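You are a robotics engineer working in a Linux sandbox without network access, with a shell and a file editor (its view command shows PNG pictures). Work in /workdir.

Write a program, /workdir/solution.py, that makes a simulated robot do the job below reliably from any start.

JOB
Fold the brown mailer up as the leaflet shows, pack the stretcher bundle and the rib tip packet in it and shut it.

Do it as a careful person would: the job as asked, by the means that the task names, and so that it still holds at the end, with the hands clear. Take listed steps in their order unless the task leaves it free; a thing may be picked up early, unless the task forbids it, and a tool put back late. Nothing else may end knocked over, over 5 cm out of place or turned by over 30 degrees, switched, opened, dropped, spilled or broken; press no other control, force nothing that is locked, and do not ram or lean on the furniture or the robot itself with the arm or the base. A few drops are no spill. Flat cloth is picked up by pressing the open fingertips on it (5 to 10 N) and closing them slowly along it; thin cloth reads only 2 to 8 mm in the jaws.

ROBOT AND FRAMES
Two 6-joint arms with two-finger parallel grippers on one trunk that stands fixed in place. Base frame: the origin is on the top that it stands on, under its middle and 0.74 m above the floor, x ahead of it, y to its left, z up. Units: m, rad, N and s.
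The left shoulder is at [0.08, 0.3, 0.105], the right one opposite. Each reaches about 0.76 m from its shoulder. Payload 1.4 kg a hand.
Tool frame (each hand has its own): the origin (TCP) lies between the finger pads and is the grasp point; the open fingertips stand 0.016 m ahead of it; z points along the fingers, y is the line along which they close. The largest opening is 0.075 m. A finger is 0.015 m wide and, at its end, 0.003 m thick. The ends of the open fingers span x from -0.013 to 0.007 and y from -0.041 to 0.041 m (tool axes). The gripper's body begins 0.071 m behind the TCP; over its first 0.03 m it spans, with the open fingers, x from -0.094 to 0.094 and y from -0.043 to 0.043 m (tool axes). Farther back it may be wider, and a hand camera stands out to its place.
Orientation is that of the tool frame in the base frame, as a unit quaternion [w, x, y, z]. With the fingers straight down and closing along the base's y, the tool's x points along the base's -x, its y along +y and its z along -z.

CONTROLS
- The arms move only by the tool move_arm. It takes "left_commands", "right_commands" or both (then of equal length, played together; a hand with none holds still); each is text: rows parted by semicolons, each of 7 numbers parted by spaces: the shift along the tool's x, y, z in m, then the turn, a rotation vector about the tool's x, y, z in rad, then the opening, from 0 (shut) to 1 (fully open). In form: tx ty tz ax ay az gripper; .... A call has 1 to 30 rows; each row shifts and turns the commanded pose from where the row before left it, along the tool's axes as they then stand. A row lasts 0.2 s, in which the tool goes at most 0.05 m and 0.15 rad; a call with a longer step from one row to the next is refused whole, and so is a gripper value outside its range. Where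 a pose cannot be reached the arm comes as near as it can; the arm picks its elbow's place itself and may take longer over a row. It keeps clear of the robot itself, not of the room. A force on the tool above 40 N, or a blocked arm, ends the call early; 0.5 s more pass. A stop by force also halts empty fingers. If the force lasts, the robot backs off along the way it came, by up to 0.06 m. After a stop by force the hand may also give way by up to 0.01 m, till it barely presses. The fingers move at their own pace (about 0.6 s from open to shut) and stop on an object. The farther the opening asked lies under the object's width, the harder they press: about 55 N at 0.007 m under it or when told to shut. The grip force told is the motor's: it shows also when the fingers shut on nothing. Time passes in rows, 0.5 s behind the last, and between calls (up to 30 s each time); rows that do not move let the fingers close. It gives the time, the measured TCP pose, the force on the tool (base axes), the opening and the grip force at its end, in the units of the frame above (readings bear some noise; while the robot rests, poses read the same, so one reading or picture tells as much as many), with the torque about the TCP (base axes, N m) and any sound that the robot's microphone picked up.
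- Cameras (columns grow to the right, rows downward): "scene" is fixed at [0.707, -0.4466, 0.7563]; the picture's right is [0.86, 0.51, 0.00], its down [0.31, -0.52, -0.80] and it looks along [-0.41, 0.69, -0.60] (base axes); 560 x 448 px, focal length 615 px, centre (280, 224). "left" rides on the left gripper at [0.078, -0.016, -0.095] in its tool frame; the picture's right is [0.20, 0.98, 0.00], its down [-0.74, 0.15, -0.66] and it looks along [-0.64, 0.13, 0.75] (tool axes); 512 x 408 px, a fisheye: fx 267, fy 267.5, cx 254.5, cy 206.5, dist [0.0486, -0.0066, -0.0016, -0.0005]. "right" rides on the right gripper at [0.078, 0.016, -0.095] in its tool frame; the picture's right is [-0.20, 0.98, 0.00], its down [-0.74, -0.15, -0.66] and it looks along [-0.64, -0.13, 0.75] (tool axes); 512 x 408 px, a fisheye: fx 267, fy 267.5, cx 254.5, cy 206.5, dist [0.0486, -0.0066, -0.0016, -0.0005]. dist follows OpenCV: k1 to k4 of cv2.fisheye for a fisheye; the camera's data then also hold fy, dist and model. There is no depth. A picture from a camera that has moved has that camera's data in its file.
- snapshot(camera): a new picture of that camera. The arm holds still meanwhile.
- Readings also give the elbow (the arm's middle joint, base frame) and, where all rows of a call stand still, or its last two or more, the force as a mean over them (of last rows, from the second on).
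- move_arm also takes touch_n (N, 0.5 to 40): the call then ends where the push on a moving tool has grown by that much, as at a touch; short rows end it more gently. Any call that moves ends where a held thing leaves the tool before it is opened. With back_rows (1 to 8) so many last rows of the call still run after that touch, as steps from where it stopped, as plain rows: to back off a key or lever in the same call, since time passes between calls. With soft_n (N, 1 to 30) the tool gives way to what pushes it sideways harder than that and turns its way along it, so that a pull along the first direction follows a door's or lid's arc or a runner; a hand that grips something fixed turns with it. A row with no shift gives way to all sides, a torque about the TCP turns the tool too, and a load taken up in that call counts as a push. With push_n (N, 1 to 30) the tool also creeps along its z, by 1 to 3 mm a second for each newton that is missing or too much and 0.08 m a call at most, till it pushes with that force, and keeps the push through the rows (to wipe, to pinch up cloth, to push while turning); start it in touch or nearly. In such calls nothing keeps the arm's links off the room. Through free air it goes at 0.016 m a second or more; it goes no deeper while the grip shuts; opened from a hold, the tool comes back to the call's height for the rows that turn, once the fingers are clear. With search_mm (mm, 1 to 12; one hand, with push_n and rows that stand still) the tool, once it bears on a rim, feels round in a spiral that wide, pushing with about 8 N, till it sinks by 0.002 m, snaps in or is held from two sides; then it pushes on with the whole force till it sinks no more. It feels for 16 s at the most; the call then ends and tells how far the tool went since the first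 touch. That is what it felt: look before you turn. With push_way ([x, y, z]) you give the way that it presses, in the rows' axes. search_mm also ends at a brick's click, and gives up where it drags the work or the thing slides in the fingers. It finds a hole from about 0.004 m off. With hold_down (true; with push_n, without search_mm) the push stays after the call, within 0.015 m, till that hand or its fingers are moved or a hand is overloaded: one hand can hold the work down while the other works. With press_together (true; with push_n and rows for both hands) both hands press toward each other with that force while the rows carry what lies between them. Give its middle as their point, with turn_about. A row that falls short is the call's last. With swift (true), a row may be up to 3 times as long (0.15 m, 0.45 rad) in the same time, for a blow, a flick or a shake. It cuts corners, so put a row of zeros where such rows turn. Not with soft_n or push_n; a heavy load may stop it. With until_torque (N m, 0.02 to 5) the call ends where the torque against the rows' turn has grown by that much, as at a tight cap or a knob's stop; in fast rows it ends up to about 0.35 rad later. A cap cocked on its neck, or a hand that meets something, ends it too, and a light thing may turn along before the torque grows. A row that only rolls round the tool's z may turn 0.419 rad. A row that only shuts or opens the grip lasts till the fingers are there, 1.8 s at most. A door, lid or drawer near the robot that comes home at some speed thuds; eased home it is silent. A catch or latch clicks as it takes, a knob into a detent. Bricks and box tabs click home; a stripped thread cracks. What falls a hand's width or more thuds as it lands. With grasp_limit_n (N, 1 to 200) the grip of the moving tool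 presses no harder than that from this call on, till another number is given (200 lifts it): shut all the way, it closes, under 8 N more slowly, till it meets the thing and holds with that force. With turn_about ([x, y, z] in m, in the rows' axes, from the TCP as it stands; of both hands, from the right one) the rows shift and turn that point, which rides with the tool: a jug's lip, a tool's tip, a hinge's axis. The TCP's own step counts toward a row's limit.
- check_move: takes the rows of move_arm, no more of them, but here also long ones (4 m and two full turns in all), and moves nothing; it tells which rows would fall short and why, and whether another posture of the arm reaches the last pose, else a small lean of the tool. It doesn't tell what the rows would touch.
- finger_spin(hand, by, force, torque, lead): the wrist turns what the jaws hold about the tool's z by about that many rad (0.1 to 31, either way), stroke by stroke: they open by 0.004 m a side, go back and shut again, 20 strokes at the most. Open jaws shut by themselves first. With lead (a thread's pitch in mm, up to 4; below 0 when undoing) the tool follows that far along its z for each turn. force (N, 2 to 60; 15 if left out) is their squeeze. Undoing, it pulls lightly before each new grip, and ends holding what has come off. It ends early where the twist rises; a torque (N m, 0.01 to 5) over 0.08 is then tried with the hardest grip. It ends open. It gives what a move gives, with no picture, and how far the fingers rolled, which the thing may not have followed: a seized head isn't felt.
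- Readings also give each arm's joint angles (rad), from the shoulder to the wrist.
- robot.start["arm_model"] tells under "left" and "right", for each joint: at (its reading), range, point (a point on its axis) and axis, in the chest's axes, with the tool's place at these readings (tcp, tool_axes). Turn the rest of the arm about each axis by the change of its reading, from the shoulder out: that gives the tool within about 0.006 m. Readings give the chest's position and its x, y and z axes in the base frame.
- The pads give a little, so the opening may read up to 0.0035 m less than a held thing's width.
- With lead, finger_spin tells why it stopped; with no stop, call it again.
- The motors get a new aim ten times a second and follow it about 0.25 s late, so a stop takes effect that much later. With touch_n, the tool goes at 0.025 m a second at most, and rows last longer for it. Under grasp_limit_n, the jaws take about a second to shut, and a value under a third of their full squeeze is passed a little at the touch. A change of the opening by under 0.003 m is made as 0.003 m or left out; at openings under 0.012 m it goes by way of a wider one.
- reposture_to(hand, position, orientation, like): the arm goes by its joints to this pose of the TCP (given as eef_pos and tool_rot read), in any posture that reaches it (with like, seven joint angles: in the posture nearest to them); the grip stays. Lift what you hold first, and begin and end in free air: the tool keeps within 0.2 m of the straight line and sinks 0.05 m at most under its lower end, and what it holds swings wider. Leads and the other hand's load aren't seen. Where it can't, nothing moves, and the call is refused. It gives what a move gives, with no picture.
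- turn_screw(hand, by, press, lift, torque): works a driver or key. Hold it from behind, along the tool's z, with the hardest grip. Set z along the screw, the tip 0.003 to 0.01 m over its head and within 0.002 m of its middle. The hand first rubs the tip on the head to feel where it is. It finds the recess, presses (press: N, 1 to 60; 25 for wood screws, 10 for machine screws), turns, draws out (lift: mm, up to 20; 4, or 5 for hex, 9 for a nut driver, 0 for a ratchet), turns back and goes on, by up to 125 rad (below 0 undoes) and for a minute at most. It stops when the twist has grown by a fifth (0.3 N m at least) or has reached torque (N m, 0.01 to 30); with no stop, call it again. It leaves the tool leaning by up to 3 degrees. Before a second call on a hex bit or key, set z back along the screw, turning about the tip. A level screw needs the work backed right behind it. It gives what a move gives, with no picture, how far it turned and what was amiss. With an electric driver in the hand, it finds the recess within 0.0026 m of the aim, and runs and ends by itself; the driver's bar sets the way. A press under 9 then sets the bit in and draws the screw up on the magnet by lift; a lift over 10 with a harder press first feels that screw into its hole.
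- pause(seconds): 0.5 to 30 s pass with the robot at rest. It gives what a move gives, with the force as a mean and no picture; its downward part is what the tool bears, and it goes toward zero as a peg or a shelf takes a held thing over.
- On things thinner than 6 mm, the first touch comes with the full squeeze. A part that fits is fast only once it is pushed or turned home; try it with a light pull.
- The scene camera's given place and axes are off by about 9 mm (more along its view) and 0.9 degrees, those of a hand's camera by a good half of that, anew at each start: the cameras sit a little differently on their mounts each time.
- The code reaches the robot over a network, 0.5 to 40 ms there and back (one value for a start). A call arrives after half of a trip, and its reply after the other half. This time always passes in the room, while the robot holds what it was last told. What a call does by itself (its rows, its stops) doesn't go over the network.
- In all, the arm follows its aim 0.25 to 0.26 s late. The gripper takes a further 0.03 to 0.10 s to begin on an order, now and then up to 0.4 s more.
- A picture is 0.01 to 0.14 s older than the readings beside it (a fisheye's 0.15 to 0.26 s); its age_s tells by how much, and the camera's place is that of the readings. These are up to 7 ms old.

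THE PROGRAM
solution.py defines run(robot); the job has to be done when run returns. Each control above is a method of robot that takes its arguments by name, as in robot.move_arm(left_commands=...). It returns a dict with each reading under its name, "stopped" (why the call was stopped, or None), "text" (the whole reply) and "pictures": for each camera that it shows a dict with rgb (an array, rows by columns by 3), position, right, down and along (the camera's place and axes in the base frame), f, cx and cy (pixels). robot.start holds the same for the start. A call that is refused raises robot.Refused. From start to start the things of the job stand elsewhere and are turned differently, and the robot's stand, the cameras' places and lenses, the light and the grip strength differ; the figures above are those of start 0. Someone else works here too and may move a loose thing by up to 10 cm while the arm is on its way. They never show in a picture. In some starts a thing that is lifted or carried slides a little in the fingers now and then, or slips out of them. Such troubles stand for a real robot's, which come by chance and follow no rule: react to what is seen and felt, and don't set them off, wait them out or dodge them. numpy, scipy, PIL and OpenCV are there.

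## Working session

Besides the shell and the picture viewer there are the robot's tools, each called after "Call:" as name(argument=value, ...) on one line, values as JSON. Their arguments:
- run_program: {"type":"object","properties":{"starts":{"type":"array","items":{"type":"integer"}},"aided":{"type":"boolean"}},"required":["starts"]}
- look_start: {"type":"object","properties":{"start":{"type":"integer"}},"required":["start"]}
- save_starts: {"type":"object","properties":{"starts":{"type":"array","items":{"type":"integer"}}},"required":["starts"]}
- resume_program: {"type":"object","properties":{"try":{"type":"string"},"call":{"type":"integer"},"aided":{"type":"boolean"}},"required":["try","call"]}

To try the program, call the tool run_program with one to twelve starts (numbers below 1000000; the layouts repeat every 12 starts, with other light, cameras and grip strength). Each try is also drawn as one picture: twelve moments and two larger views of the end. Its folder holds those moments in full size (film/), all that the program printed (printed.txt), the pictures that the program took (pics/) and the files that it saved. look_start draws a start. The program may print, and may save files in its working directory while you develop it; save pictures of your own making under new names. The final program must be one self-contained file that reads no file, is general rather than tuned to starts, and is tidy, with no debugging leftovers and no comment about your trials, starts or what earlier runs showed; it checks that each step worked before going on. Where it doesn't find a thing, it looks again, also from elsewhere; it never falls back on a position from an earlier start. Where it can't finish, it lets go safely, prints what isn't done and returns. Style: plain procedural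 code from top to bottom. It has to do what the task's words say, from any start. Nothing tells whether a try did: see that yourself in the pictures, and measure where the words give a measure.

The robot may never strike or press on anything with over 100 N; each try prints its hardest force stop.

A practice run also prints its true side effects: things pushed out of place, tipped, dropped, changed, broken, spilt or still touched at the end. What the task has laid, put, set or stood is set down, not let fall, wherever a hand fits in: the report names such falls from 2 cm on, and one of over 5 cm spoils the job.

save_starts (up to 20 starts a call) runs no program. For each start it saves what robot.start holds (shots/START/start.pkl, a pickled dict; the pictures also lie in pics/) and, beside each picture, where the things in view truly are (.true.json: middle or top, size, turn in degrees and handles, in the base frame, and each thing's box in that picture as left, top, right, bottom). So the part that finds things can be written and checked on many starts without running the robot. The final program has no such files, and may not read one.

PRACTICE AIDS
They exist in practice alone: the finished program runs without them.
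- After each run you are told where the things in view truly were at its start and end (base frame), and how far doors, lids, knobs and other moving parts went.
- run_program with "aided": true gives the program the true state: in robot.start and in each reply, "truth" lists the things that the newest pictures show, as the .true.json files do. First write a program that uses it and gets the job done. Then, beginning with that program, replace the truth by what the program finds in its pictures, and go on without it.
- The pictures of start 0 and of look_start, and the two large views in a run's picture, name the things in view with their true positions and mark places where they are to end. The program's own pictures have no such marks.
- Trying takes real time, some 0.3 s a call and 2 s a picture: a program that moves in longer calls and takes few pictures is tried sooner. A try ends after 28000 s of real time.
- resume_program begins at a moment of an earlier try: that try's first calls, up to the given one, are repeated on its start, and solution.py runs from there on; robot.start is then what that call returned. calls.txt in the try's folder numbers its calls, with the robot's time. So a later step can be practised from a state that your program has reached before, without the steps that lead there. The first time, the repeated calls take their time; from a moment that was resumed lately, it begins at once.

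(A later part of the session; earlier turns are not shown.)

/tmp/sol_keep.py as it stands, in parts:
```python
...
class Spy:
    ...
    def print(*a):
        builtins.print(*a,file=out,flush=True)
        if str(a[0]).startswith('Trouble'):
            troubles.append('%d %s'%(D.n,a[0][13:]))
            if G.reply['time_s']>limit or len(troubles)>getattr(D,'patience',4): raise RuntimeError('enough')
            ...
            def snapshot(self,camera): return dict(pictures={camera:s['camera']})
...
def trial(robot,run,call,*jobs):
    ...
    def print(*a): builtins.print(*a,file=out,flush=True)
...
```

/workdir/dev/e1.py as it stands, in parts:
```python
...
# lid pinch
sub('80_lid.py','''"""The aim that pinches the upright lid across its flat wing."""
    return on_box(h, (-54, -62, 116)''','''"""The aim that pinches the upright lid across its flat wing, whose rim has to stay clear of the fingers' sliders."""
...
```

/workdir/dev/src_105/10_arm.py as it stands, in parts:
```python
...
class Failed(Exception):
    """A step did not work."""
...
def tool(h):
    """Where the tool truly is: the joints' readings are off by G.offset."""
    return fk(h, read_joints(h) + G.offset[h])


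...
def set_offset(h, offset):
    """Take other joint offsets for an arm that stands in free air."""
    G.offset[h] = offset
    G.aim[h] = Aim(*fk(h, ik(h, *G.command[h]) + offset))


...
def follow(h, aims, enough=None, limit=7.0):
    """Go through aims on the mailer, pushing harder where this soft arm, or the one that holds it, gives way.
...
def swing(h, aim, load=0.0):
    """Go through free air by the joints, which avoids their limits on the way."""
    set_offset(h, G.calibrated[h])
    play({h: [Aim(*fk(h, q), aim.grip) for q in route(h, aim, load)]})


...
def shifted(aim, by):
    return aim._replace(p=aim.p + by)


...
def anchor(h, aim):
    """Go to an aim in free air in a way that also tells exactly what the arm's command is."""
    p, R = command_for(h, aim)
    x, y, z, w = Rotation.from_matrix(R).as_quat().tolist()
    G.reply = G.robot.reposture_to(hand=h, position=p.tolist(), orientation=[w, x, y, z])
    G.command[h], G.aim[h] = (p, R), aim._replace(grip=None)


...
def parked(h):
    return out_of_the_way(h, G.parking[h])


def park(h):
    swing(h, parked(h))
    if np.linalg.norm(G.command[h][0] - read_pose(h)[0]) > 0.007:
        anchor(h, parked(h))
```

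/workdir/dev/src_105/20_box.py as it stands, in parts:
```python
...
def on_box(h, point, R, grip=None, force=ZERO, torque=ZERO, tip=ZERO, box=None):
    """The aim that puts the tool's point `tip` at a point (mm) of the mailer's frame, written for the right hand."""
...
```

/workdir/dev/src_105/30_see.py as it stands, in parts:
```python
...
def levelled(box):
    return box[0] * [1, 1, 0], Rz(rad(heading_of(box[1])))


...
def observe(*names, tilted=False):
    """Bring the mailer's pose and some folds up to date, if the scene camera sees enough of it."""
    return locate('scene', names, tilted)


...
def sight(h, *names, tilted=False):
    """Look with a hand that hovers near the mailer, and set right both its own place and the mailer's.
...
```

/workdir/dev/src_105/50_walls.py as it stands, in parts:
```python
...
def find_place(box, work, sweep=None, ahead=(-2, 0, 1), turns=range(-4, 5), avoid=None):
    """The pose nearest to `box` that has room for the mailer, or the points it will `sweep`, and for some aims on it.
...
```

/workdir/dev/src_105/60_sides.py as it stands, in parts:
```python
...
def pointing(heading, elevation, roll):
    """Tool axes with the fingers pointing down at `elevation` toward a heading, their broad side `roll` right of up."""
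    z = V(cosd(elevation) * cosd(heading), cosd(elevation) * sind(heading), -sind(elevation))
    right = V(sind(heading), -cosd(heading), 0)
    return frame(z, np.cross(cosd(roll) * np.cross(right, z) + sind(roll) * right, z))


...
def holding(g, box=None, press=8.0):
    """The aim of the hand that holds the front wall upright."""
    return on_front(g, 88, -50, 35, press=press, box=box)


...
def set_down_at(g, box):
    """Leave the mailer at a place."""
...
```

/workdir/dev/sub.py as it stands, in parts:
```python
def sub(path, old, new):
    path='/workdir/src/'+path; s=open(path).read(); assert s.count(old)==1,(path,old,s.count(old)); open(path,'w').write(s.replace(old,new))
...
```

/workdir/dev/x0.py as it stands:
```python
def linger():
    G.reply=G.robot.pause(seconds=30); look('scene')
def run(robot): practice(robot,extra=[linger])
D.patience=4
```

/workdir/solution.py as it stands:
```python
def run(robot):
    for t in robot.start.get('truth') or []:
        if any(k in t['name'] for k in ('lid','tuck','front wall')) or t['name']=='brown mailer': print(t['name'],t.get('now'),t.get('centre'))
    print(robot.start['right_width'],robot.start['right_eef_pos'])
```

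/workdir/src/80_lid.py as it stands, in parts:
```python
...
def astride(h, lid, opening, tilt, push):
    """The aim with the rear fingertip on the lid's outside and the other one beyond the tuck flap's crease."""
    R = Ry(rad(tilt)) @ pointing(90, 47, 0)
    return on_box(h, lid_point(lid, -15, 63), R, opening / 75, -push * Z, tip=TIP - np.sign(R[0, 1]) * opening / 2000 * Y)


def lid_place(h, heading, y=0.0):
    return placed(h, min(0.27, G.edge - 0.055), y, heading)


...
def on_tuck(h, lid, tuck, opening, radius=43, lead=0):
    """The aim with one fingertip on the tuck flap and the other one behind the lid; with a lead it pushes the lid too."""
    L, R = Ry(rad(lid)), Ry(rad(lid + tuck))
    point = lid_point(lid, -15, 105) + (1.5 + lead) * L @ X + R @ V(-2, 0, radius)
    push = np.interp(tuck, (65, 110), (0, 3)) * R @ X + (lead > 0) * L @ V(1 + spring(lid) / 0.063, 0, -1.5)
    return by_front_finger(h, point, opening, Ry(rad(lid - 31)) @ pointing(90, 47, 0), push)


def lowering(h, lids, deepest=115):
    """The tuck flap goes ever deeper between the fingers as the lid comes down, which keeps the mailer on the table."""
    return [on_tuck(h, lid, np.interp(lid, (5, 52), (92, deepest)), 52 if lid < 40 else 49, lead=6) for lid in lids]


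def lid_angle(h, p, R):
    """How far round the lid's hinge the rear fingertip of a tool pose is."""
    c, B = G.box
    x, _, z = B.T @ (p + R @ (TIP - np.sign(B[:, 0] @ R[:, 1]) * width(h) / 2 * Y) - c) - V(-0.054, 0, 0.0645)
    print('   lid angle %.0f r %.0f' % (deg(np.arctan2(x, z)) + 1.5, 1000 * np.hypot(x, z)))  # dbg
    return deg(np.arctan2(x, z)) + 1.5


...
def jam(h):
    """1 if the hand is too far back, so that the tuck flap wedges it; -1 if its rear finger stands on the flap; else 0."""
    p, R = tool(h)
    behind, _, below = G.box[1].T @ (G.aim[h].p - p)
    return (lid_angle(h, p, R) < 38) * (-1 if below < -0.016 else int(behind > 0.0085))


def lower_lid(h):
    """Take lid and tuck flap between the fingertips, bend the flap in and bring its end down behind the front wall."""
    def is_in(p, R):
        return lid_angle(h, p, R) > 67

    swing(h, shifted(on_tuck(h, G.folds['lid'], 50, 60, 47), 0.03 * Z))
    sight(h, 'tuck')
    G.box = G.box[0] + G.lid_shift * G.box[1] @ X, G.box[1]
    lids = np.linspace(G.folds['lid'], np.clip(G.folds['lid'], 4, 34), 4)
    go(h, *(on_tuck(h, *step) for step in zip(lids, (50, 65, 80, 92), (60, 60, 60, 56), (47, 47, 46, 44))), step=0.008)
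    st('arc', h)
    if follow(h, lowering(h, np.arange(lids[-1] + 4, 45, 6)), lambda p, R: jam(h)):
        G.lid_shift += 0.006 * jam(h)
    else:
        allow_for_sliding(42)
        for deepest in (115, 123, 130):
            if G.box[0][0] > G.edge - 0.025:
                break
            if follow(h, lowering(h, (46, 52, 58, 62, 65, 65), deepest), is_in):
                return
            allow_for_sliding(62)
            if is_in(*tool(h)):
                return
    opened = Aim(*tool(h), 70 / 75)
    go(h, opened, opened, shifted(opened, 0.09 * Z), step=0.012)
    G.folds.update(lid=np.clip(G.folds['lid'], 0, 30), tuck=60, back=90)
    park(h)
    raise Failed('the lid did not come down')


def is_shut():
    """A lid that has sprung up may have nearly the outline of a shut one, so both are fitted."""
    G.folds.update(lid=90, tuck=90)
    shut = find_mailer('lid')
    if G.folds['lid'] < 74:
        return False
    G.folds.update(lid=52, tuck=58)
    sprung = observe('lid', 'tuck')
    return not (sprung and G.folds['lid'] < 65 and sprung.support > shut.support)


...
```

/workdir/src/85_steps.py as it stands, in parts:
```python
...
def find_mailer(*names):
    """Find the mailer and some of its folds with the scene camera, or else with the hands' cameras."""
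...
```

```bash
cd /workdir; cp dev/release_105.py solution.py; ls -la --time-style=full-iso runs/107_start243 runs/106_start243 | head -30; uptime; ps aux --sort=-%cpu | head -4
```

```text
runs/106_start243:
total 168044
drwxr-xr-x   4 agent agent      4096 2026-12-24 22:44:42.069571617 +0000 .
drwxr-xr-x 241 agent agent     12288 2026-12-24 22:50:54.385554897 +0000 ..
-rw-r--r--   1 agent agent      9309 1970-01-01 00:00:00.000000000 +0000 calls.txt
drwxr-xr-x   2 agent agent      4096 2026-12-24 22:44:42.017571620 +0000 film
-rw-r--r--   1 agent agent   1353017 1970-01-01 00:00:00.000000000 +0000 film.png
-rw-r--r--   1 agent agent 156206299 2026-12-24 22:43:54.529573752 +0000 log.pkl
-rw-r--r--   1 agent agent     24526 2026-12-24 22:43:54.237573765 +0000 log.txt
drwxr-xr-x   2 agent agent     12288 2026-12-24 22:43:52.461569045 +0000 pics
-rw-r--r--   1 agent agent       237 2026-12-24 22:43:54.237573765 +0000 printed.txt
-rw-r--r--   1 agent agent   1022090 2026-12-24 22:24:01.833324609 +0000 s109.pkl
-rw-r--r--   1 agent agent   1022374 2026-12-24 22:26:11.837237717 +0000 s132.pkl
-rw-r--r--   1 agent agent   1022876 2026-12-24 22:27:31.557617896 +0000 s150.pkl
-rw-r--r--   1 agent agent   1022901 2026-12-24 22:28:28.814874867 +0000 s161.pkl
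-rw-r--r--   1 agent agent   1021559 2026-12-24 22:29:51.305097426 +0000 s192.pkl
-rw-r--r--   1 agent agent   1022806 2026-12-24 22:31:04.650363027 +0000 s210.pkl
-rw-r--r--   1 agent agent   1022845 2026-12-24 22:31:53.445563972 +0000 s221.pkl
-rw-r--r--   1 agent agent   1021909 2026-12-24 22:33:07.071701089 +0000 s249.pkl
-rw-r--r--   1 agent agent   1023768 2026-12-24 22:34:14.379291826 +0000 s281.pkl
-rw-r--r--   1 agent agent   1023622 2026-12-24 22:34:51.411544041 +0000 s301.pkl
-rw-r--r--   1 agent agent   1023420 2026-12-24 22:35:42.148847803 +0000 s320.pkl
-rw-r--r--   1 agent agent   1023832 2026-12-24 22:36:48.971699103 +0000 s334.pkl
-rw-r--r--   1 agent agent   1023852 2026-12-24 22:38:14.850977556 +0000 s351.pkl
-rw-r--r--   1 agent agent   1022588 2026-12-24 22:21:09.119454142 +0000 s54.pkl
-rw-r--r--   1 agent agent    101722 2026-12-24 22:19:43.353736824 +0000 solution.py

runs/107_start243:
total 1436
drwxr-xr-x   3 agent agent    4096 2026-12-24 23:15:55.345487491 +0000 .
 23:16:14 up 20:36,  0 users,  load average: 0.05, 0.03, 0.10
USER       PID %CPU %MEM    VSZ   RSS TTY      STAT START   TIME COMMAND
root      8836  0.8  0.0      0     0 ?        I    10:10   6:54 [kdamond.0]
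root         1  0.5  0.3  69404 15828 ?        S<Ll 02:39   6:47 /process_api --firecracker-init --addr 0.0.0.0:2024 --max-ws-buffer-size 32768 --block-local-connections --log-vsock-port 5002 --control-vsock-port 5001 --listen-vsock-port 2024 --tcp-readiness-only --auth-required
```

```bash
cd /workdir && cat > dev/y1.py <<'E'
import numpy as np
from scipy.spatial.transform import Rotation
HOLD=0
def run(robot):
    def show(tag):
        r=robot.snapshot(camera='scene'); T={t['name'][13:]:t for t in r['truth']}
        print(tag,{k:T[k].get('now') for k in ('lid','tuck flap','front wall') if k in T},[T[k]['centre'] for k in ('right lid wing','left lid wing') if k in T])
    w,x,y,z=robot.start['right_tool_rot']; R=Rotation.from_quat([x,y,z,w]).as_matrix()
    def mv(v,n): robot.move_arm(right_commands=';'.join(['%f %f %f 0 0 0 0.93'%tuple(R.T@np.array(v)/n)]*n))
    def cycle(tag):
        mv([0,0,0.09],9); mv([0,-0.08,0.03],4); show(tag+' up'); robot.pause(seconds=30); show(tag+' +30s')
    cycle('plain')
    for hold in (1,30,90):
        mv([0,0.08,-0.03],4); mv([0,0,-0.09],9)
        for _ in range(max(1,hold//30)): robot.pause(seconds=min(hold,30))
        show('held %d'%hold); cycle('after %d'%hold)
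E
cp dev/y1.py solution.py
```

```text
(no output)
```

Call:
resume_program(try="105_start243", call=378, aided=true)

```text
start 243: the program ran to its end; ended at 1146 s after 34 calls; force stops 0; side effects: none; picture: runs/108_start243/film.png
truly, at the start (base frame, m): brown mailer middle [0.202, 0.228, 0.002], turned 82.0 degrees; stretcher bundle middle [0.144, 0.534, 0.018], turned -124.0 degrees; brown mailer inside top [0.198, 0.228, 0.003], turned 82.0 degrees; rib tip packet middle [0.228, 0.649, 0.019], turned 147.0 degrees; brown mailer right front ear middle [0.302, 0.337, 0.002], turned to -0.0 degrees (shut 90.0, open 0.0); brown mailer front wall middle [0.286, 0.216, 0.002], turned to 0.0 degrees (shut 90.0, open 0.0); brown mailer right outer wall middle [0.22, 0.359, 0.002], turned to -0.0 degrees (shut 90.0, open 0.0); brown mailer right wall top middle [0.225, 0.394, 0.002], turned to 0.0 degrees (shut 90.0, open 0.0); brown mailer right inner wall middle [0.229, 0.428, 0.002], turned to 0.0 degrees (shut 90.0, open 0.0); brown mailer left front ear middle [0.269, 0.096, 0.002], turned to -0.0 degrees (shut 90.0, open 0.0); brown mailer right back ear middle [0.135, 0.36, 0.002], turned to 0.0 degrees (shut 90.0, open 0.0); brown mailer back wall middle [0.117, 0.24, 0.002], turned to -0.0 degrees (shut 90.0, open 0.0); brown mailer left outer wall middle [0.184, 0.097, 0.002], turned to -0.0 degrees (shut 90.0, open 0.0); brown mailer left wall top middle [0.179, 0.062, 0.002], turned to 0.0 degrees (shut 90.0, open 0.0); brown mailer left back ear middle [0.102, 0.119, 0.002], turned to 0.0 degrees (shut 90.0, open 0.0); brown mailer left inner wall middle [0.174, 0.028, 0.002], turned to 0.0 degrees (shut 90.0, open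 0.0)
truly, at the end (base frame, m): brown mailer left wall top middle [0.294, -0.067, 0.065], turned to 81.6 degrees (shut 90.0, open 0.0); brown mailer left lid wing middle [0.294, -0.059, 0.039], turned to 89.1 degrees (shut 90.0, open 0.0); brown mailer left inner wall middle [0.294, -0.063, 0.035], turned to 97.7 degrees (shut 90.0, open 0.0); brown mailer left outer wall middle [0.293, -0.07, 0.033], turned to 89.6 degrees (shut 90.0, open 0.0); brown mailer lid middle [0.306, 0.03, 0.062], turned to 91.3 degrees (shut 90.0, open 0.0); goods board middle [0.17, 0.57, 0.005], turned 144.0 degrees; brown mailer tuck flap middle [0.357, 0.024, 0.032], turned to 88.3 degrees (shut 90.0, open 0.0); brown mailer front wall middle [0.36, 0.023, 0.033], turned to 89.2 degrees (shut 90.0, open 0.0); brown mailer back wall middle [0.253, 0.037, 0.033], turned to 91.2 degrees (shut 90.0, open 0.0); brown mailer right wall top middle [0.319, 0.127, 0.065], turned to 81.0 degrees (shut 90.0, open 0.0); brown mailer right inner wall middle [0.319, 0.123, 0.035], turned to 98.3 degrees (shut 90.0, open 0.0); brown mailer right outer wall middle [0.32, 0.13, 0.033], turned to 89.6 degrees (shut 90.0, open 0.0)
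truly, parts that move: brown mailer right front ear turns from 90 (shut) to 0 (open) degrees: -0 at the start, -0 to -0 on the way, -0 at the end; brown mailer front wall turns from 90 (shut) to 0 (open) degrees: 0 at the start, 0 to 89.2 on the way, 89.2 at the end; brown mailer right outer wall turns from 90 (shut) to 0 (open) degrees: -0 at the start, -0 to 89.6 on the way, 89.6 at the end; brown mailer right wall top turns from 90 (shut) to 0 (open) degrees: 0 at the start, 0 to 81 on the way, 81 at the end; brown mailer right inner wall turns from 90 (shut) to 0 (open) degrees: 0 at the start, 0 to 98.4 on the way, 98.3 at the end; brown mailer left front ear turns from 90 (shut) to 0 (open) degrees: -0 at the start, -0 to 89.5 on the way, 89.5 at the end; brown mailer right back ear turns from 90 (shut) to 0 (open) degrees: 0 at the start, 0 to 0 on the way, 0 at the end; brown mailer back wall turns from 90 (shut) to 0 (open) degrees: -0 at the start, -0 to 91.2 on the way, 91.2 at the end
plain up {'lid': 89.2, 'tuck flap': 90.3, 'front wall': 89.0} [[0.276, -0.084, 0.042]]
plain +30s {'lid': 89.2, 'tuck flap': 90.3, 'front wall': 89.0} [[0.276, -0.084, 0.042]]
held 1 {'lid': 91.3, 'tuck flap': 88.3, 'front wall': 88.7} [[0.285, -0.071, 0.039]]
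after 1 up {'lid': 91.3, 'front wall': 89.2} [[0.283, -0.077, 0.039]]
after 1 +30s {'lid': 91.3, 'front wall': 89.2} [[0.283, -0.077, 0.039]]
held 30 {'lid': 91.3, 'front wall': 89.2} [[0.29, -0.063, 0.039]]
after 30 up {'lid': 91.3, 'tuck flap': 88.3, 'front wall': 89.2} [[0.288, -0.067, 0.039]]
after 30 +30s {'lid': 91.3, 'tuck flap': 88.3, 'front wall': 89.2} [[0.288, -0.067, 0.039]]
held 90 {'lid': 91.3, 'front wall': 89.2} [[0.3, -0.047, 0.039]]
after 90 up {'lid': 91.3, 'tuck flap': 88.3, 'front wall': 89.2} [[0.294, -0.059, 0.039]]
after 90 +30s {'lid': 91.3, 'tuck flap': 88.3, 'front wall': 89.2} [[0.294, -0.059, 0.039]]
```

```bash
cd /workdir; cp dev/release_105.py solution.py
```

```text
(no output)
```

```bash
cd /workdir/dev && python3 - <<'E'
from sub import *
s=open('/workdir/src/80_lid.py').read()
a=s.index('def is_shut():')
s=s[:a]+'''def check_shut():
    """A lid that has sprung up may have nearly the outline of a shut one, so both are fitted."""
    G.folds.update(lid=90, tuck=90)
    shut = find_mailer('lid')
    if G.folds['lid'] >= 74:
        G.folds.update(lid=52, tuck=58)
        sprung = observe('lid', 'tuck')
        if not (sprung and G.folds['lid'] < 65 and sprung.support > shut.support):
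            G.box = levelled(shut.box)
            G.folds.update(lid=shut.folds['lid'], tuck=90)
            return
    G.folds['tuck'] = 60
    raise Failed('the lid does not stay shut')


def tuck_in(h):
    """Bring the lid down and push it on with the rear finger, while the other one lets go of the tuck flap."""
    lower_lid(h)
    way = ((70, 49, 29, 5), (72, 50, 20, 6), (74, 58, 10, 6), (78, 66, 0, 7), (85, 70, 0, 8), (91, 70, 0, 10), (91, 70, 0, 14), (91, 70, 0, 18))
    follow(h, [astride(h, *step) for step in way], lambda p, R: lid_angle(h, p, R) > 99)
    go(h, *(astride(h, lid, 70, 0, 0) for lid in (88, 70, 45)), shifted(astride(h, 45, 70, 0, 0), 0.08 * Z), step=0.012)
    G.folds.update(lid=20, tuck=60)         # the way home has to pass a lid that sprang open, too
    park(h)


def press_lid(h):
    """Press the lid flush, since the finger that leaves the tuck flap may have drawn it up a little."""
    def on_top(z, push=0):
        return on_box(h, (28, -15, z), pointing(90, 47, 0), 0.0, -push * Z, tip=TIP)

    swing(h, on_top(135))
    go(h, on_top(80), on_top(72, 3), on_top(66, 8), *[on_top(66, 13)] * 3, step=0.008)
    st('pressed', h)
    go(h, on_top(66, 8), on_top(68), on_top(135), step=0.012)
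    park(h)
    G.reply = G.robot.pause(seconds=3)


def shut_lid(h):
    g = OTHER[h]
    if G.folds['lid'] < 25:         # farther down, the lid keeps the other hand from the front wall
        work = [(g, holding(g)), (h, on_tuck(h, 0, 50, 60)), (h, *lowering(h, [65])), (h, astride(h, 91, 70, 0, 0))]
        set_down_at(g, find_place(lid_place(h, -2, 0.035), work))
    if G.folds['lid'] < 65:
        tuck_in(h)
        check_shut()
    press_lid(h)
    check_shut()
'''
open('/workdir/src/80_lid.py','w').write(s)
sub('80_lid.py',"""    sight(h, 'tuck')
    G.box = G.box[0] + G.lid_shift""","""    height = tool(h)[0][2]
    sight(h, 'tuck')
    p, R = tool(h)          # that picture tells little about the hand's height, so the calibration's is kept
    set_offset(h, G.offset[h] + ik(h, V(*p[:2], height + 0.0025), R) - ik(h, p, R))
    G.box = G.box[0] + G.lid_shift""")
sub('80_lid.py',"lambda p, R: jam(h)):","lambda p, R: jam(h), limit=2):")
E
cat > x3.py <<'E'
def v(robot):
    w,x,y,z=robot.start['right_tool_rot']; R=Rotation.from_quat([x,y,z,w]).as_matrix()
    G.reply=G.robot.move_arm(right_commands=';'.join(['%f %f %f 0 0 0 0.93'%tuple(R.T@V(0,0,0.012))]*9))
    for h in ('right',): anchor(h,parked(h))
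    check_shut(); st('checked'); press_lid('right'); check_shut(); st('== end')
def run(robot): trial(robot,'106_start243',359,lambda:v(robot))
E
cd .. && dev/mk dev/x3.py
```

```text
(no output)
```

Call:
resume_program(try="105_start243", call=378, aided=true)

```text
start 243: the program ran to its end; ended at 907 s after 11 calls; force stops 0; side effects: none; picture: runs/109_start243/film.png
truly, at the start (base frame, m): brown mailer middle [0.202, 0.228, 0.002], turned 82.0 degrees; stretcher bundle middle [0.144, 0.534, 0.018], turned -124.0 degrees; brown mailer inside top [0.198, 0.228, 0.003], turned 82.0 degrees; rib tip packet middle [0.228, 0.649, 0.019], turned 147.0 degrees; brown mailer right front ear middle [0.302, 0.337, 0.002], turned to -0.0 degrees (shut 90.0, open 0.0); brown mailer front wall middle [0.286, 0.216, 0.002], turned to 0.0 degrees (shut 90.0, open 0.0); brown mailer right outer wall middle [0.22, 0.359, 0.002], turned to -0.0 degrees (shut 90.0, open 0.0); brown mailer right wall top middle [0.225, 0.394, 0.002], turned to 0.0 degrees (shut 90.0, open 0.0); brown mailer right inner wall middle [0.229, 0.428, 0.002], turned to 0.0 degrees (shut 90.0, open 0.0); brown mailer left front ear middle [0.269, 0.096, 0.002], turned to -0.0 degrees (shut 90.0, open 0.0); brown mailer right back ear middle [0.135, 0.36, 0.002], turned to 0.0 degrees (shut 90.0, open 0.0); brown mailer back wall middle [0.117, 0.24, 0.002], turned to -0.0 degrees (shut 90.0, open 0.0); brown mailer left outer wall middle [0.184, 0.097, 0.002], turned to -0.0 degrees (shut 90.0, open 0.0); brown mailer left wall top middle [0.179, 0.062, 0.002], turned to 0.0 degrees (shut 90.0, open 0.0); brown mailer left back ear middle [0.102, 0.119, 0.002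], turned to 0.0 degrees (shut 90.0, open 0.0); brown mailer left inner wall middle [0.174, 0.028, 0.002], turned to 0.0 degrees (shut 90.0, open 0.0)
truly, at the end (base frame, m): goods board middle [0.17, 0.57, 0.005], turned 144.0 degrees; brown mailer right wall top middle [0.298, 0.1, 0.065], turned to 80.8 degrees (shut 90.0, open 0.0); brown mailer right outer wall middle [0.298, 0.104, 0.033], turned to 89.6 degrees (shut 90.0, open 0.0); brown mailer left wall top middle [0.274, -0.094, 0.065], turned to 81.5 degrees (shut 90.0, open 0.0); brown mailer left outer wall middle [0.274, -0.097, 0.033], turned to 89.6 degrees (shut 90.0, open 0.0); brown mailer right inner wall middle [0.297, 0.097, 0.035], turned to 98.4 degrees (shut 90.0, open 0.0); brown mailer left lid wing middle [0.274, -0.086, 0.039], turned to 89.1 degrees (shut 90.0, open 0.0)
truly, parts that move: brown mailer right front ear turns from 90 (shut) to 0 (open) degrees: -0 at the start, -0 to -0 on the way, -0 at the end; brown mailer front wall turns from 90 (shut) to 0 (open) degrees: 0 at the start, 0 to 89.2 on the way, 89.2 at the end; brown mailer right outer wall turns from 90 (shut) to 0 (open) degrees: -0 at the start, -0 to 89.6 on the way, 89.6 at the end; brown mailer right wall top turns from 90 (shut) to 0 (open) degrees: 0 at the start, 0 to 80.8 on the way, 80.8 at the end; brown mailer right inner wall turns from 90 (shut) to 0 (open) degrees: 0 at the start, 0 to 98.4 on the way, 98.4 at the end; brown mailer left front ear turns from 90 (shut) to 0 (open) degrees: -0 at the start, -0 to 89.5 on the way, 89.5 at the end; brown mailer right back ear turns from 90 (shut) to 0 (open) degrees: 0 at the start, 0 to 0 on the way, 0 at the end; brown mailer back wall turns from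 90 (shut) to 0 (open) degrees: -0 at the start, -0 to 91.2 on the way, 91.2 at the end
```

```bash
cd /workdir; cp dev/release_105.py solution.py; cat runs/109*/log.txt | cut -c1-220
```

```text
   362 S 295/314 m0.01 moved 36 err [5 1 0] 1.0 
   363 S 330/349 m0.01 moved 1 err [5 1 0] 1.0 lt-7
363 checked box 279,4,0 th -7 |fw=89? bw=90? l=88? lt=91? Lfe=90? Lbe=90? Low=90 Lwt=81 Liw=98 Llw=88? Rfe=90? Rbe=90? Row=90 Rwt=81 Riw=98 Rlw=89
365 pressed box 277,3,0 th -7 |l=91 lt=88 | r tip [ 21 -24  58] err [-7 -9 -7] 4deg w0.0
   369 S 300/325 m0.02 moved 2 err [6 1 0] 1.1 
   370 S 369/385 m0.02 moved 1 err [5 1 0] 1.2 l-7 lt-4
370 == end box 277,3,0 th -7 |fw=89? bw=91? l=91? lt=88? Lfe=90? Lbe=90? Low=90 Lwt=81 Liw=98 Llw=88? Rfe=90? Rbe=90? Row=90 Rwt=82 Riw=98 Rlw=89
```

```bash
cd /workdir && df -h . | tail -1 && rm -f runs/09[0-4]*/log.pkl && dev/mk dev/x0.py
```

```text
/dev/vda        252G   16G   66G  20% /
```

Call:
run_program(starts=[243,231,223,238,97,65,252,254,256,258,260,261], aided=true)

```text
start 243: the program ran to its end; ended at 965 s after 411 calls; force stops 0; side effects: none; picture: runs/110_start243/film.png
truly, at the start (base frame, m): brown mailer middle [0.202, 0.228, 0.002], turned 82.0 degrees; stretcher bundle middle [0.144, 0.534, 0.018], turned -124.0 degrees; brown mailer inside top [0.198, 0.228, 0.003], turned 82.0 degrees; rib tip packet middle [0.228, 0.649, 0.019], turned 147.0 degrees; brown mailer right front ear middle [0.302, 0.337, 0.002], turned to -0.0 degrees (shut 90.0, open 0.0); brown mailer front wall middle [0.286, 0.216, 0.002], turned to 0.0 degrees (shut 90.0, open 0.0); brown mailer right outer wall middle [0.22, 0.359, 0.002], turned to -0.0 degrees (shut 90.0, open 0.0); brown mailer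 right wall top middle [0.225, 0.394, 0.002], turned to 0.0 degrees (shut 90.0, open 0.0); brown mailer right inner wall middle [0.229, 0.428, 0.002], turned to 0.0 degrees (shut 90.0, open 0.0); brown mailer left front ear middle [0.269, 0.096, 0.002], turned to -0.0 degrees (shut 90.0, open 0.0); brown mailer right back ear middle [0.135, 0.36, 0.002], turned to 0.0 degrees (shut 90.0, open 0.0); brown mailer back wall middle [0.117, 0.24, 0.002], turned to -0.0 degrees (shut 90.0, open 0.0); brown mailer left outer wall middle [0.184, 0.097, 0.002], turned to -0.0 degrees (shut 90.0, open 0.0); brown mailer left wall top middle [0.179, 0.062, 0.002], turned to 0.0 degrees (shut 90.0, open 0.0); brown mailer left back ear middle [0.102, 0.119, 0.002], turned to 0.0 degrees (shut 90.0, open 0.0); brown mailer left inner wall middle [0.174, 0.028, 0.002], turned to 0.0 degrees (shut 90.0, open 0.0)
truly, at the end (base frame, m): brown mailer middle [0.283, 0.032, 0.002], turned 88.0 degrees; stretcher bundle middle [0.305, 0.027, 0.012], turned 88.0 degrees; rib tip packet middle [0.261, 0.052, 0.013], turned -95.0 degrees; goods board middle [0.17, 0.57, 0.005], turned 144.0 degrees; brown mailer right wall top middle [0.287, 0.13, 0.065], turned to 82.6 degrees (shut 90.0, open 0.0); brown mailer right outer wall middle [0.287, 0.133, 0.033], turned to 89.6 degrees (shut 90.0, open 0.0); brown mailer right inner wall middle [0.286, 0.126, 0.034], turned to 96.7 degrees (shut 90.0, open 0.0); brown mailer right lid wing middle [0.285, 0.122, 0.039], turned to 89.2 degrees (shut 90.0, open 0.0)
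truly, parts that move: brown mailer right front ear turns from 90 (shut) to 0 (open) degrees: -0 at the start, -27.8 to 172 on the way, 89.5 at the end; brown mailer front wall turns from 90 (shut) to 0 (open) degrees: 0 at the start, -3.2 to 148.2 on the way, 89.2 at the end; brown mailer right outer wall turns from 90 (shut) to 0 (open) degrees: -0 at the start, -1 to 90.4 on the way, 89.6 at the end; brown mailer right wall top turns from 90 (shut) to 0 (open) degrees: 0 at the start, 0 to 99.4 on the way, 82.6 at the end; brown mailer right inner wall turns from 90 (shut) to 0 (open) degrees: 0 at the start, 0 to 107.5 on the way, 96.7 at the end; brown mailer left front ear turns from 90 (shut) to 0 (open) degrees: -0 at the start, -27.8 to 172 on the way, 89.5 at the end; brown mailer right back ear turns from 90 (shut) to 0 (open) degrees: 0 at the start, -2.7 to 172 on the way, 89.5 at the end; brown mailer back wall turns from 90 (shut) to 0 (open) degrees: -0 at the start, -5.6 to 143.5 on the way, 91.2 at the end
all done 411 ['120 the back wall: the right hand has no hold of the card.']

start 231: the program ran to its end; ended at 920 s after 391 calls; force stops 0; side effects: none; picture: runs/110_start231/film.png
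truly, at the start (base frame, m): brown mailer middle [0.202, 0.228, 0.002], turned 82.0 degrees; stretcher bundle middle [0.144, 0.534, 0.018], turned -124.0 degrees; brown mailer inside top [0.198, 0.228, 0.003], turned 82.0 degrees; rib tip packet middle [0.228, 0.649, 0.019], turned 147.0 degrees; brown mailer right front ear middle [0.302, 0.337, 0.002], turned to -0.0 degrees (shut 90.0, open 0.0); brown mailer front wall middle [0.286, 0.216, 0.002], turned to 0.0 degrees (shut 90.0, open 0.0); brown mailer right outer wall middle [0.22, 0.359, 0.002], turned to -0.0 degrees (shut 90.0, open 0.0); brown mailer right wall top middle [0.225, 0.394, 0.002], turned to 0.0 degrees (shut 90.0, open 0.0); brown mailer right inner wall middle [0.229, 0.428, 0.002], turned to 0.0 degrees (shut 90.0, open 0.0); brown mailer left front ear middle [0.269, 0.096, 0.002], turned to -0.0 degrees (shut 90.0, open 0.0); brown mailer right back ear middle [0.135, 0.36, 0.002], turned to 0.0 degrees (shut 90.0, open 0.0); brown mailer back wall middle [0.117, 0.24, 0.002], turned to -0.0 degrees (shut 90.0, open 0.0); brown mailer left outer wall middle [0.184, 0.097, 0.002], turned to -0.0 degrees (shut 90.0, open 0.0); brown mailer left wall top middle [0.179, 0.062, 0.002], turned to 0.0 degrees (shut 90.0, open 0.0); brown mailer left back ear middle [0.102, 0.119, 0.002], turned to 0.0 degrees (shut 90.0, open 0.0); brown mailer left inner wall middle [0.174, 0.028, 0.002], turned to 0.0 degrees (shut 90.0, open 0.0)
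truly, at the end (base frame, m): brown mailer middle [0.281, 0.037, 0.002], turned 87.0 degrees; stretcher bundle middle [0.305, 0.026, 0.012], turned 86.0 degrees; rib tip packet middle [0.261, 0.058, 0.013], turned -95.0 degrees; goods board middle [0.168, 0.567, 0.005], turned 144.0 degrees; brown mailer right wall top middle [0.287, 0.134, 0.065], turned to 82.4 degrees (shut 90.0, open 0.0); brown mailer right outer wall middle [0.287, 0.137, 0.033], turned to 89.6 degrees (shut 90.0, open 0.0); brown mailer right inner wall middle [0.286, 0.13, 0.034], turned to 96.9 degrees (shut 90.0, open 0.0); brown mailer right lid wing middle [0.285, 0.126, 0.039], turned to 89.1 degrees (shut 90.0, open 0.0)
truly, parts that move: brown mailer right front ear turns from 90 (shut) to 0 (open) degrees: -0 at the start, -27.8 to 172 on the way, 89.5 at the end; brown mailer front wall turns from 90 (shut) to 0 (open) degrees: 0 at the start, -2.6 to 148.2 on the way, 89.2 at the end; brown mailer right outer wall turns from 90 (shut) to 0 (open) degrees: -0 at the start, -0.8 to 90.4 on the way, 89.6 at the end; brown mailer right wall top turns from 90 (shut) to 0 (open) degrees: 0 at the start, 0 to 99.6 on the way, 82.4 at the end; brown mailer right inner wall turns from 90 (shut) to 0 (open) degrees: 0 at the start, 0 to 106.6 on the way, 96.9 at the end; brown mailer left front ear turns from 90 (shut) to 0 (open) degrees: -0 at the start, -27.8 to 172 on the way, 89.5 at the end; brown mailer right back ear turns from 90 (shut) to 0 (open) degrees: 0 at the start, -2.9 to 172 on the way, 89.5 at the end; brown mailer back wall turns from 90 (shut) to 0 (open) degrees: -0 at the start, -0.1 to 143.9 on the way, 91.1 at the end
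all done 391 []

start 223: the program ran to its end; ended at 993 s after 429 calls; force stops 0; side effects: none; picture: runs/110_start223/film.png
truly, at the start (base frame, m): brown mailer middle [0.179, 0.129, 0.002], turned 113.0 degrees; stretcher bundle middle [0.109, 0.504, 0.018], turned -178.0 degrees; brown mailer inside top [0.176, 0.128, 0.003], turned 113.0 degrees; rib tip packet middle [0.252, 0.505, 0.019], turned 93.0 degrees; brown mailer right front ear middle [0.21, 0.274, 0.002], turned to -0.0 degrees (shut 90.0, open 0.0); brown mailer front wall middle [0.258, 0.162, 0.002], turned to 0.0 degrees (shut 90.0, open 0.0); brown mailer left front ear middle [0.304, 0.05, 0.002], turned to -0.0 degrees (shut 90.0, open 0.0); brown mailer right outer wall middle [0.128, 0.251, 0.002], turned to -0.0 degrees (shut 90.0, open 0.0); brown mailer left inner wall middle [0.258, -0.056, 0.002], turned to 0.0 degrees (shut 90.0, open 0.0); brown mailer right wall top middle [0.114, 0.283, 0.002], turned to 0.0 degrees (shut 90.0, open 0.0); brown mailer right inner wall middle [0.101, 0.315, 0.002], turned to 0.0 degrees (shut 90.0, open 0.0); brown mailer left wall top middle [0.244, -0.025, 0.002], turned to 0.0 degrees (shut 90.0, open 0.0); goods board middle [0.154, 0.504, 0.005], turned 90.0 degrees; brown mailer left outer wall middle [0.231, 0.007, 0.002], turned to -0.0 degrees (shut 90.0, open 0.0); brown mailer right back ear middle [0.055, 0.208, 0.002], turned to 0.0 degrees (shut 90.0, open 0.0); brown mailer back wall middle [0.1, 0.096, 0.002], turned to -0.0 degrees (shut 90.0, open 0.0)
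truly, at the end (base frame, m): brown mailer middle [0.288, 0.032, 0.002], turned 88.0 degrees; stretcher bundle middle [0.311, 0.029, 0.012], turned -92.0 degrees; rib tip packet middle [0.267, 0.05, 0.013], turned -92.0 degrees; goods board middle [0.154, 0.504, 0.005], turned 90.0 degrees; brown mailer right wall top middle [0.291, 0.13, 0.065], turned to 81.9 degrees (shut 90.0, open 0.0); brown mailer right outer wall middle [0.291, 0.133, 0.033], turned to 89.6 degrees (shut 90.0, open 0.0); brown mailer right inner wall middle [0.291, 0.126, 0.035], turned to 97.3 degrees (shut 90.0, open 0.0); brown mailer right lid wing middle [0.29, 0.122, 0.039], turned to 89.1 degrees (shut 90.0, open 0.0)
truly, parts that move: brown mailer right front ear turns from 90 (shut) to 0 (open) degrees: -0 at the start, -25.9 to 172 on the way, 89.5 at the end; brown mailer front wall turns from 90 (shut) to 0 (open) degrees: 0 at the start, -2.7 to 147.3 on the way, 89.2 at the end; brown mailer left front ear turns from 90 (shut) to 0 (open) degrees: -0 at the start, -25.9 to 172 on the way, 89.5 at the end; brown mailer right outer wall turns from 90 (shut) to 0 (open) degrees: -0 at the start, -0.8 to 90.4 on the way, 89.6 at the end; brown mailer left inner wall turns from 90 (shut) to 0 (open) degrees: 0 at the start, 0 to 110.4 on the way, 97.3 at the end; brown mailer right wall top turns from 90 (shut) to 0 (open) degrees: 0 at the start, 0 to 99.4 on the way, 81.9 at the end; brown mailer right inner wall turns from 90 (shut) to 0 (open) degrees: 0 at the start, 0 to 100.2 on the way, 97.3 at the end; brown mailer left wall top turns from 90 (shut) to 0 (open) degrees: 0 at the start, -0.2 to 99.5 on the way, 81.9 at the end
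all done 429 ['363 the right wing: the fold of the right wing has not held.']

start 238: the program ran to its end; ended at 976 s after 404 calls; force stops 1, the hardest at 40 N; side effects: none; picture: runs/110_start238/film.png
truly, at the start (base frame, m): brown mailer middle [0.238, -0.134, 0.002], turned 110.0 degrees; stretcher bundle middle [0.125, 0.153, 0.018], turned -172.0 degrees; brown mailer inside top [0.234, -0.135, 0.003], turned 110.0 degrees; rib tip packet middle [0.267, 0.168, 0.019], turned 99.0 degrees; brown mailer left front ear middle [0.359, -0.219, 0.002], turned to -0.0 degrees (shut 90.0, open 0.0); brown mailer left inner wall middle [0.307, -0.323, 0.002], turned to 0.0 degrees (shut 90.0, open 0.0); brown mailer left wall top middle [0.295, -0.291, 0.002], turned to 0.0 degrees (shut 90.0, open 0.0); brown mailer left outer wall middle [0.283, -0.258, 0.002], turned to -0.0 degrees (shut 90.0, open 0.0); brown mailer left back ear middle [0.201, -0.276, 0.002], turned to 0.0 degrees (shut 90.0, open 0.0); brown mailer front wall middle [0.318, -0.104, 0.002], turned to 0.0 degrees (shut 90.0, open 0.0); goods board middle [0.17, 0.158, 0.005], turned 96.0 degrees; brown mailer back wall middle [0.157, -0.163, 0.002], turned to -0.0 degrees (shut 90.0, open 0.0); brown mailer left lid wing middle [0.117, -0.298, 0.002], turned to 0.0 degrees (shut 90.0, open 0.0); brown mailer right front ear middle [0.275, 0.009, 0.002], turned to -0.0 degrees (shut 90.0, open 0.0); brown mailer right inner wall middle [0.169, 0.056, 0.002], turned to 0.0 degrees (shut 90.0, open 0.0); brown mailer lid middle [0.079, -0.192, 0.002], turned to -0.0 degrees (shut 90.0, open 0.0)
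truly, at the end (base frame, m): brown mailer middle [0.278, -0.032, 0.002], turned 90.0 degrees; stretcher bundle middle [0.302, -0.035, 0.012], turned 92.0 degrees; rib tip packet middle [0.258, -0.014, 0.013], turned 90.0 degrees; goods board middle [0.17, 0.158, 0.005], turned 96.0 degrees; brown mailer left wall top middle [0.277, -0.13, 0.065], turned to 82.0 degrees (shut 90.0, open 0.0); brown mailer left inner wall middle [0.277, -0.126, 0.035], turned to 97.3 degrees (shut 90.0, open 0.0)
truly, parts that move: brown mailer left front ear turns from 90 (shut) to 0 (open) degrees: -0 at the start, -24.3 to 172 on the way, 89.5 at the end; brown mailer left inner wall turns from 90 (shut) to 0 (open) degrees: 0 at the start, 0 to 104.6 on the way, 97.3 at the end; brown mailer left wall top turns from 90 (shut) to 0 (open) degrees: 0 at the start, 0 to 99.4 on the way, 82 at the end; brown mailer left outer wall turns from 90 (shut) to 0 (open) degrees: -0 at the start, -0.8 to 90.4 on the way, 89.6 at the end; brown mailer left back ear turns from 90 (shut) to 0 (open) degrees: 0 at the start, -4.3 to 172 on the way, 89.5 at the end; brown mailer front wall turns from 90 (shut) to 0 (open) degrees: 0 at the start, -3.1 to 146.8 on the way, 89.2 at the end; brown mailer back wall turns from 90 (shut) to 0 (open) degrees: -0 at the start, -0.4 to 143.5 on the way, 91.2 at the end; brown mailer left lid wing turns from 90 (shut) to 0 (open) degrees: 0 at the start, 0 to 172 on the way, 89.1 at the end
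all done 404 ['386 the lid: a move ended early: stopped in row 11 (left hand): the force on the tool passed its limit at 40 N (the readings are from after the stop); the commanded pose is now the measured one.']

start 97: the program ran to its end; ended at 941 s after 399 calls; force stops 0; side effects: none; picture: runs/110_start97/film.png
truly, at the start (base frame, m): brown mailer middle [0.209, -0.174, 0.002], turned 92.0 degrees; stretcher bundle middle [0.059, 0.146, 0.018], turned -179.0 degrees; brown mailer inside top [0.205, -0.174, 0.003], turned 92.0 degrees; rib tip packet middle [0.202, 0.144, 0.019], turned 92.0 degrees; brown mailer left front ear middle [0.298, -0.292, 0.002], turned to -0.0 degrees (shut 90.0, open 0.0); brown mailer front wall middle [0.294, -0.171, 0.002], turned to -0.0 degrees (shut 90.0, open 0.0); brown mailer left outer wall middle [0.214, -0.306, 0.002], turned to -0.0 degrees (shut 90.0, open 0.0); brown mailer left wall top middle [0.215, -0.341, 0.002], turned to 0.0 degrees (shut 90.0, open 0.0); brown mailer left inner wall middle [0.216, -0.375, 0.002], turned to 0.0 degrees (shut 90.0, open 0.0); brown mailer left back ear middle [0.129, -0.298, 0.002], turned to 0.0 degrees (shut 90.0, open 0.0); brown mailer right front ear middle [0.289, -0.05, 0.002], turned to -0.0 degrees (shut 90.0, open 0.0); brown mailer back wall middle [0.124, -0.177, 0.002], turned to -0.0 degrees (shut 90.0, open 0.0); brown mailer right outer wall middle [0.205, -0.041, 0.002], turned to -0.0 degrees (shut 90.0, open 0.0); goods board middle [0.104, 0.146, 0.005], turned 89.0 degrees; brown mailer left lid wing middle [0.044, -0.292, 0.002], turned to 0.0 degrees (shut 90.0, open 0.0); brown mailer right back ear middle [0.121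, -0.055, 0.002], turned to 0.0 degrees (shut 90.0, open 0.0)
truly, at the end (base frame, m): brown mailer middle [0.274, -0.031, 0.002], turned 92.0 degrees; stretcher bundle middle [0.294, -0.037, 0.012], turned 92.0 degrees; brown mailer left wall top middle [0.278, -0.129, 0.065], turned to 80.7 degrees (shut 90.0, open 0.0); brown mailer left outer wall middle [0.278, -0.132, 0.033], turned to 89.6 degrees (shut 90.0, open 0.0); brown mailer left inner wall middle [0.278, -0.125, 0.035], turned to 98.5 degrees (shut 90.0, open 0.0); goods board middle [0.103, 0.15, 0.005], turned 91.0 degrees; brown mailer right wall top middle [0.27, 0.066, 0.065], turned to 81.8 degrees (shut 90.0, open 0.0)
truly, parts that move: brown mailer left front ear turns from 90 (shut) to 0 (open) degrees: -0 at the start, -27.2 to 172 on the way, 89.5 at the end; brown mailer front wall turns from 90 (shut) to 0 (open) degrees: -0 at the start, -3 to 147.7 on the way, 89.2 at the end; brown mailer left outer wall turns from 90 (shut) to 0 (open) degrees: -0 at the start, -0.8 to 90.4 on the way, 89.6 at the end; brown mailer left wall top turns from 90 (shut) to 0 (open) degrees: 0 at the start, 0 to 99.5 on the way, 80.7 at the end; brown mailer left inner wall turns from 90 (shut) to 0 (open) degrees: 0 at the start, 0 to 111.4 on the way, 98.5 at the end; brown mailer left back ear turns from 90 (shut) to 0 (open) degrees: 0 at the start, -3.7 to 172 on the way, 89.5 at the end; brown mailer right front ear turns from 90 (shut) to 0 (open) degrees: -0 at the start, -27.2 to 172 on the way, 89.5 at the end; brown mailer back wall turns from 90 (shut) to 0 (open) degrees: -0 at the start, -0.3 to 141.7 on the way, 91.2 at the end
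all done 399 []

start 65: the program ran to its end; ended at 982 s after 410 calls; force stops 0; side effects: none; picture: runs/110_start65/film.png
truly, at the start (base frame, m): brown mailer middle [0.166, 0.118, 0.002], turned 87.0 degrees; stretcher bundle middle [0.071, 0.634, 0.018], turned 77.0 degrees; brown mailer inside top [0.162, 0.118, 0.003], turned 87.0 degrees; rib tip packet middle [0.034, 0.496, 0.019], turned -12.0 degrees; brown mailer right front ear middle [0.258, 0.234, 0.002], turned to -0.0 degrees (shut 90.0, open 0.0); brown mailer right inner wall middle [0.178, 0.319, 0.002], turned to 0.0 degrees (shut 90.0, open 0.0); brown mailer right wall top middle [0.176, 0.285, 0.002], turned to 0.0 degrees (shut 90.0, open 0.0); brown mailer right outer wall middle [0.174, 0.25, 0.002], turned to -0.0 degrees (shut 90.0, open 0.0); brown mailer front wall middle [0.251, 0.113, 0.002], turned to 0.0 degrees (shut 90.0, open 0.0); brown mailer right back ear middle [0.09, 0.244, 0.002], turned to 0.0 degrees (shut 90.0, open 0.0); brown mailer left inner wall middle [0.154, -0.084, 0.002], turned to 0.0 degrees (shut 90.0, open 0.0); brown mailer left front ear middle [0.243, -0.008, 0.002], turned to -0.0 degrees (shut 90.0, open 0.0); brown mailer left wall top middle [0.156, -0.049, 0.002], turned to 0.0 degrees (shut 90.0, open 0.0); brown mailer back wall middle [0.081, 0.123, 0.002], turned to -0.0 degrees (shut 90.0, open 0.0); brown mailer left outer wall middle [0.158, -0.015, 0.002], turned to -0.0 degrees (shut 90.0, open 0.0); brown mailer right lid wing middle [0.004, 0.24, 0.002], turned to 0.0 degrees (shut 90.0, open 0.0)
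truly, at the end (base frame, m): brown mailer middle [0.258, 0.027, 0.002], turned 86.0 degrees; stretcher bundle middle [0.28, 0.029, 0.012], turned -94.0 degrees; rib tip packet middle [0.237, 0.052, 0.013], turned 84.0 degrees; goods board middle [0.059, 0.59, 0.005], turned -15.0 degrees; white tray middle [-0.245, 0.665, 0.015], turned 90.0 degrees
truly, parts that move: brown mailer right front ear turns from 90 (shut) to 0 (open) degrees: -0 at the start, -27.8 to 172 on the way, 89.5 at the end; brown mailer right inner wall turns from 90 (shut) to 0 (open) degrees: 0 at the start, 0 to 110.3 on the way, 96.6 at the end; brown mailer right wall top turns from 90 (shut) to 0 (open) degrees: 0 at the start, 0 to 99.5 on the way, 82.7 at the end; brown mailer right outer wall turns from 90 (shut) to 0 (open) degrees: -0 at the start, -0.8 to 90.4 on the way, 89.6 at the end; brown mailer front wall turns from 90 (shut) to 0 (open) degrees: 0 at the start, -3 to 148.2 on the way, 89.2 at the end; brown mailer right back ear turns from 90 (shut) to 0 (open) degrees: 0 at the start, -1.9 to 172 on the way, 89.5 at the end; brown mailer left inner wall turns from 90 (shut) to 0 (open) degrees: 0 at the start, 0 to 107.6 on the way, 97.3 at the end; brown mailer left front ear turns from 90 (shut) to 0 (open) degrees: -0 at the start, -27.8 to 172 on the way, 89.5 at the end
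all done 410 []

start 252: the program ran to its end; ended at 901 s after 381 calls; force stops 0; side effects: none; picture: runs/110_start252/film.png
truly, at the start (base frame, m): brown mailer middle [0.257, 0.204, 0.002], turned 52.0 degrees; stretcher bundle middle [0.125, 0.55, 0.018], turned -177.0 degrees; brown mailer inside top [0.254, 0.206, 0.003], turned 52.0 degrees; rib tip packet middle [0.268, 0.552, 0.019], turned 94.0 degrees; brown mailer right front ear middle [0.398, 0.248, 0.002], turned to -0.0 degrees (shut 90.0, open 0.0); brown mailer right wall top middle [0.36, 0.336, 0.002], turned to 0.0 degrees (shut 90.0, open 0.0); brown mailer right outer wall middle [0.338, 0.308, 0.002], turned to -0.0 degrees (shut 90.0, open 0.0); brown mailer right inner wall middle [0.381, 0.363, 0.002], turned to 0.0 degrees (shut 90.0, open 0.0); brown mailer right back ear middle [0.265, 0.351, 0.002], turned to 0.0 degrees (shut 90.0, open 0.0); brown mailer front wall middle [0.324, 0.151, 0.002], turned to 0.0 degrees (shut 90.0, open 0.0); brown mailer back wall middle [0.189, 0.256, 0.002], turned to -0.0 degrees (shut 90.0, open 0.0); brown mailer right lid wing middle [0.193, 0.397, 0.002], turned to 0.0 degrees (shut 90.0, open 0.0); brown mailer lid middle [0.123, 0.308, 0.002], turned to -0.0 degrees (shut 90.0, open 0.0); brown mailer left front ear middle [0.249, 0.056, 0.002], turned to -0.0 degrees (shut 90.0, open 0.0); brown mailer left outer wall middle [0.175, 0.099, 0.002], turned to -0.0 degrees (shut 90.0, open 0.0); brown mailer left back ear middle [0.116, 0.16, 0.002], turned to 0.0 degrees (shut 90.0, open 0.0)
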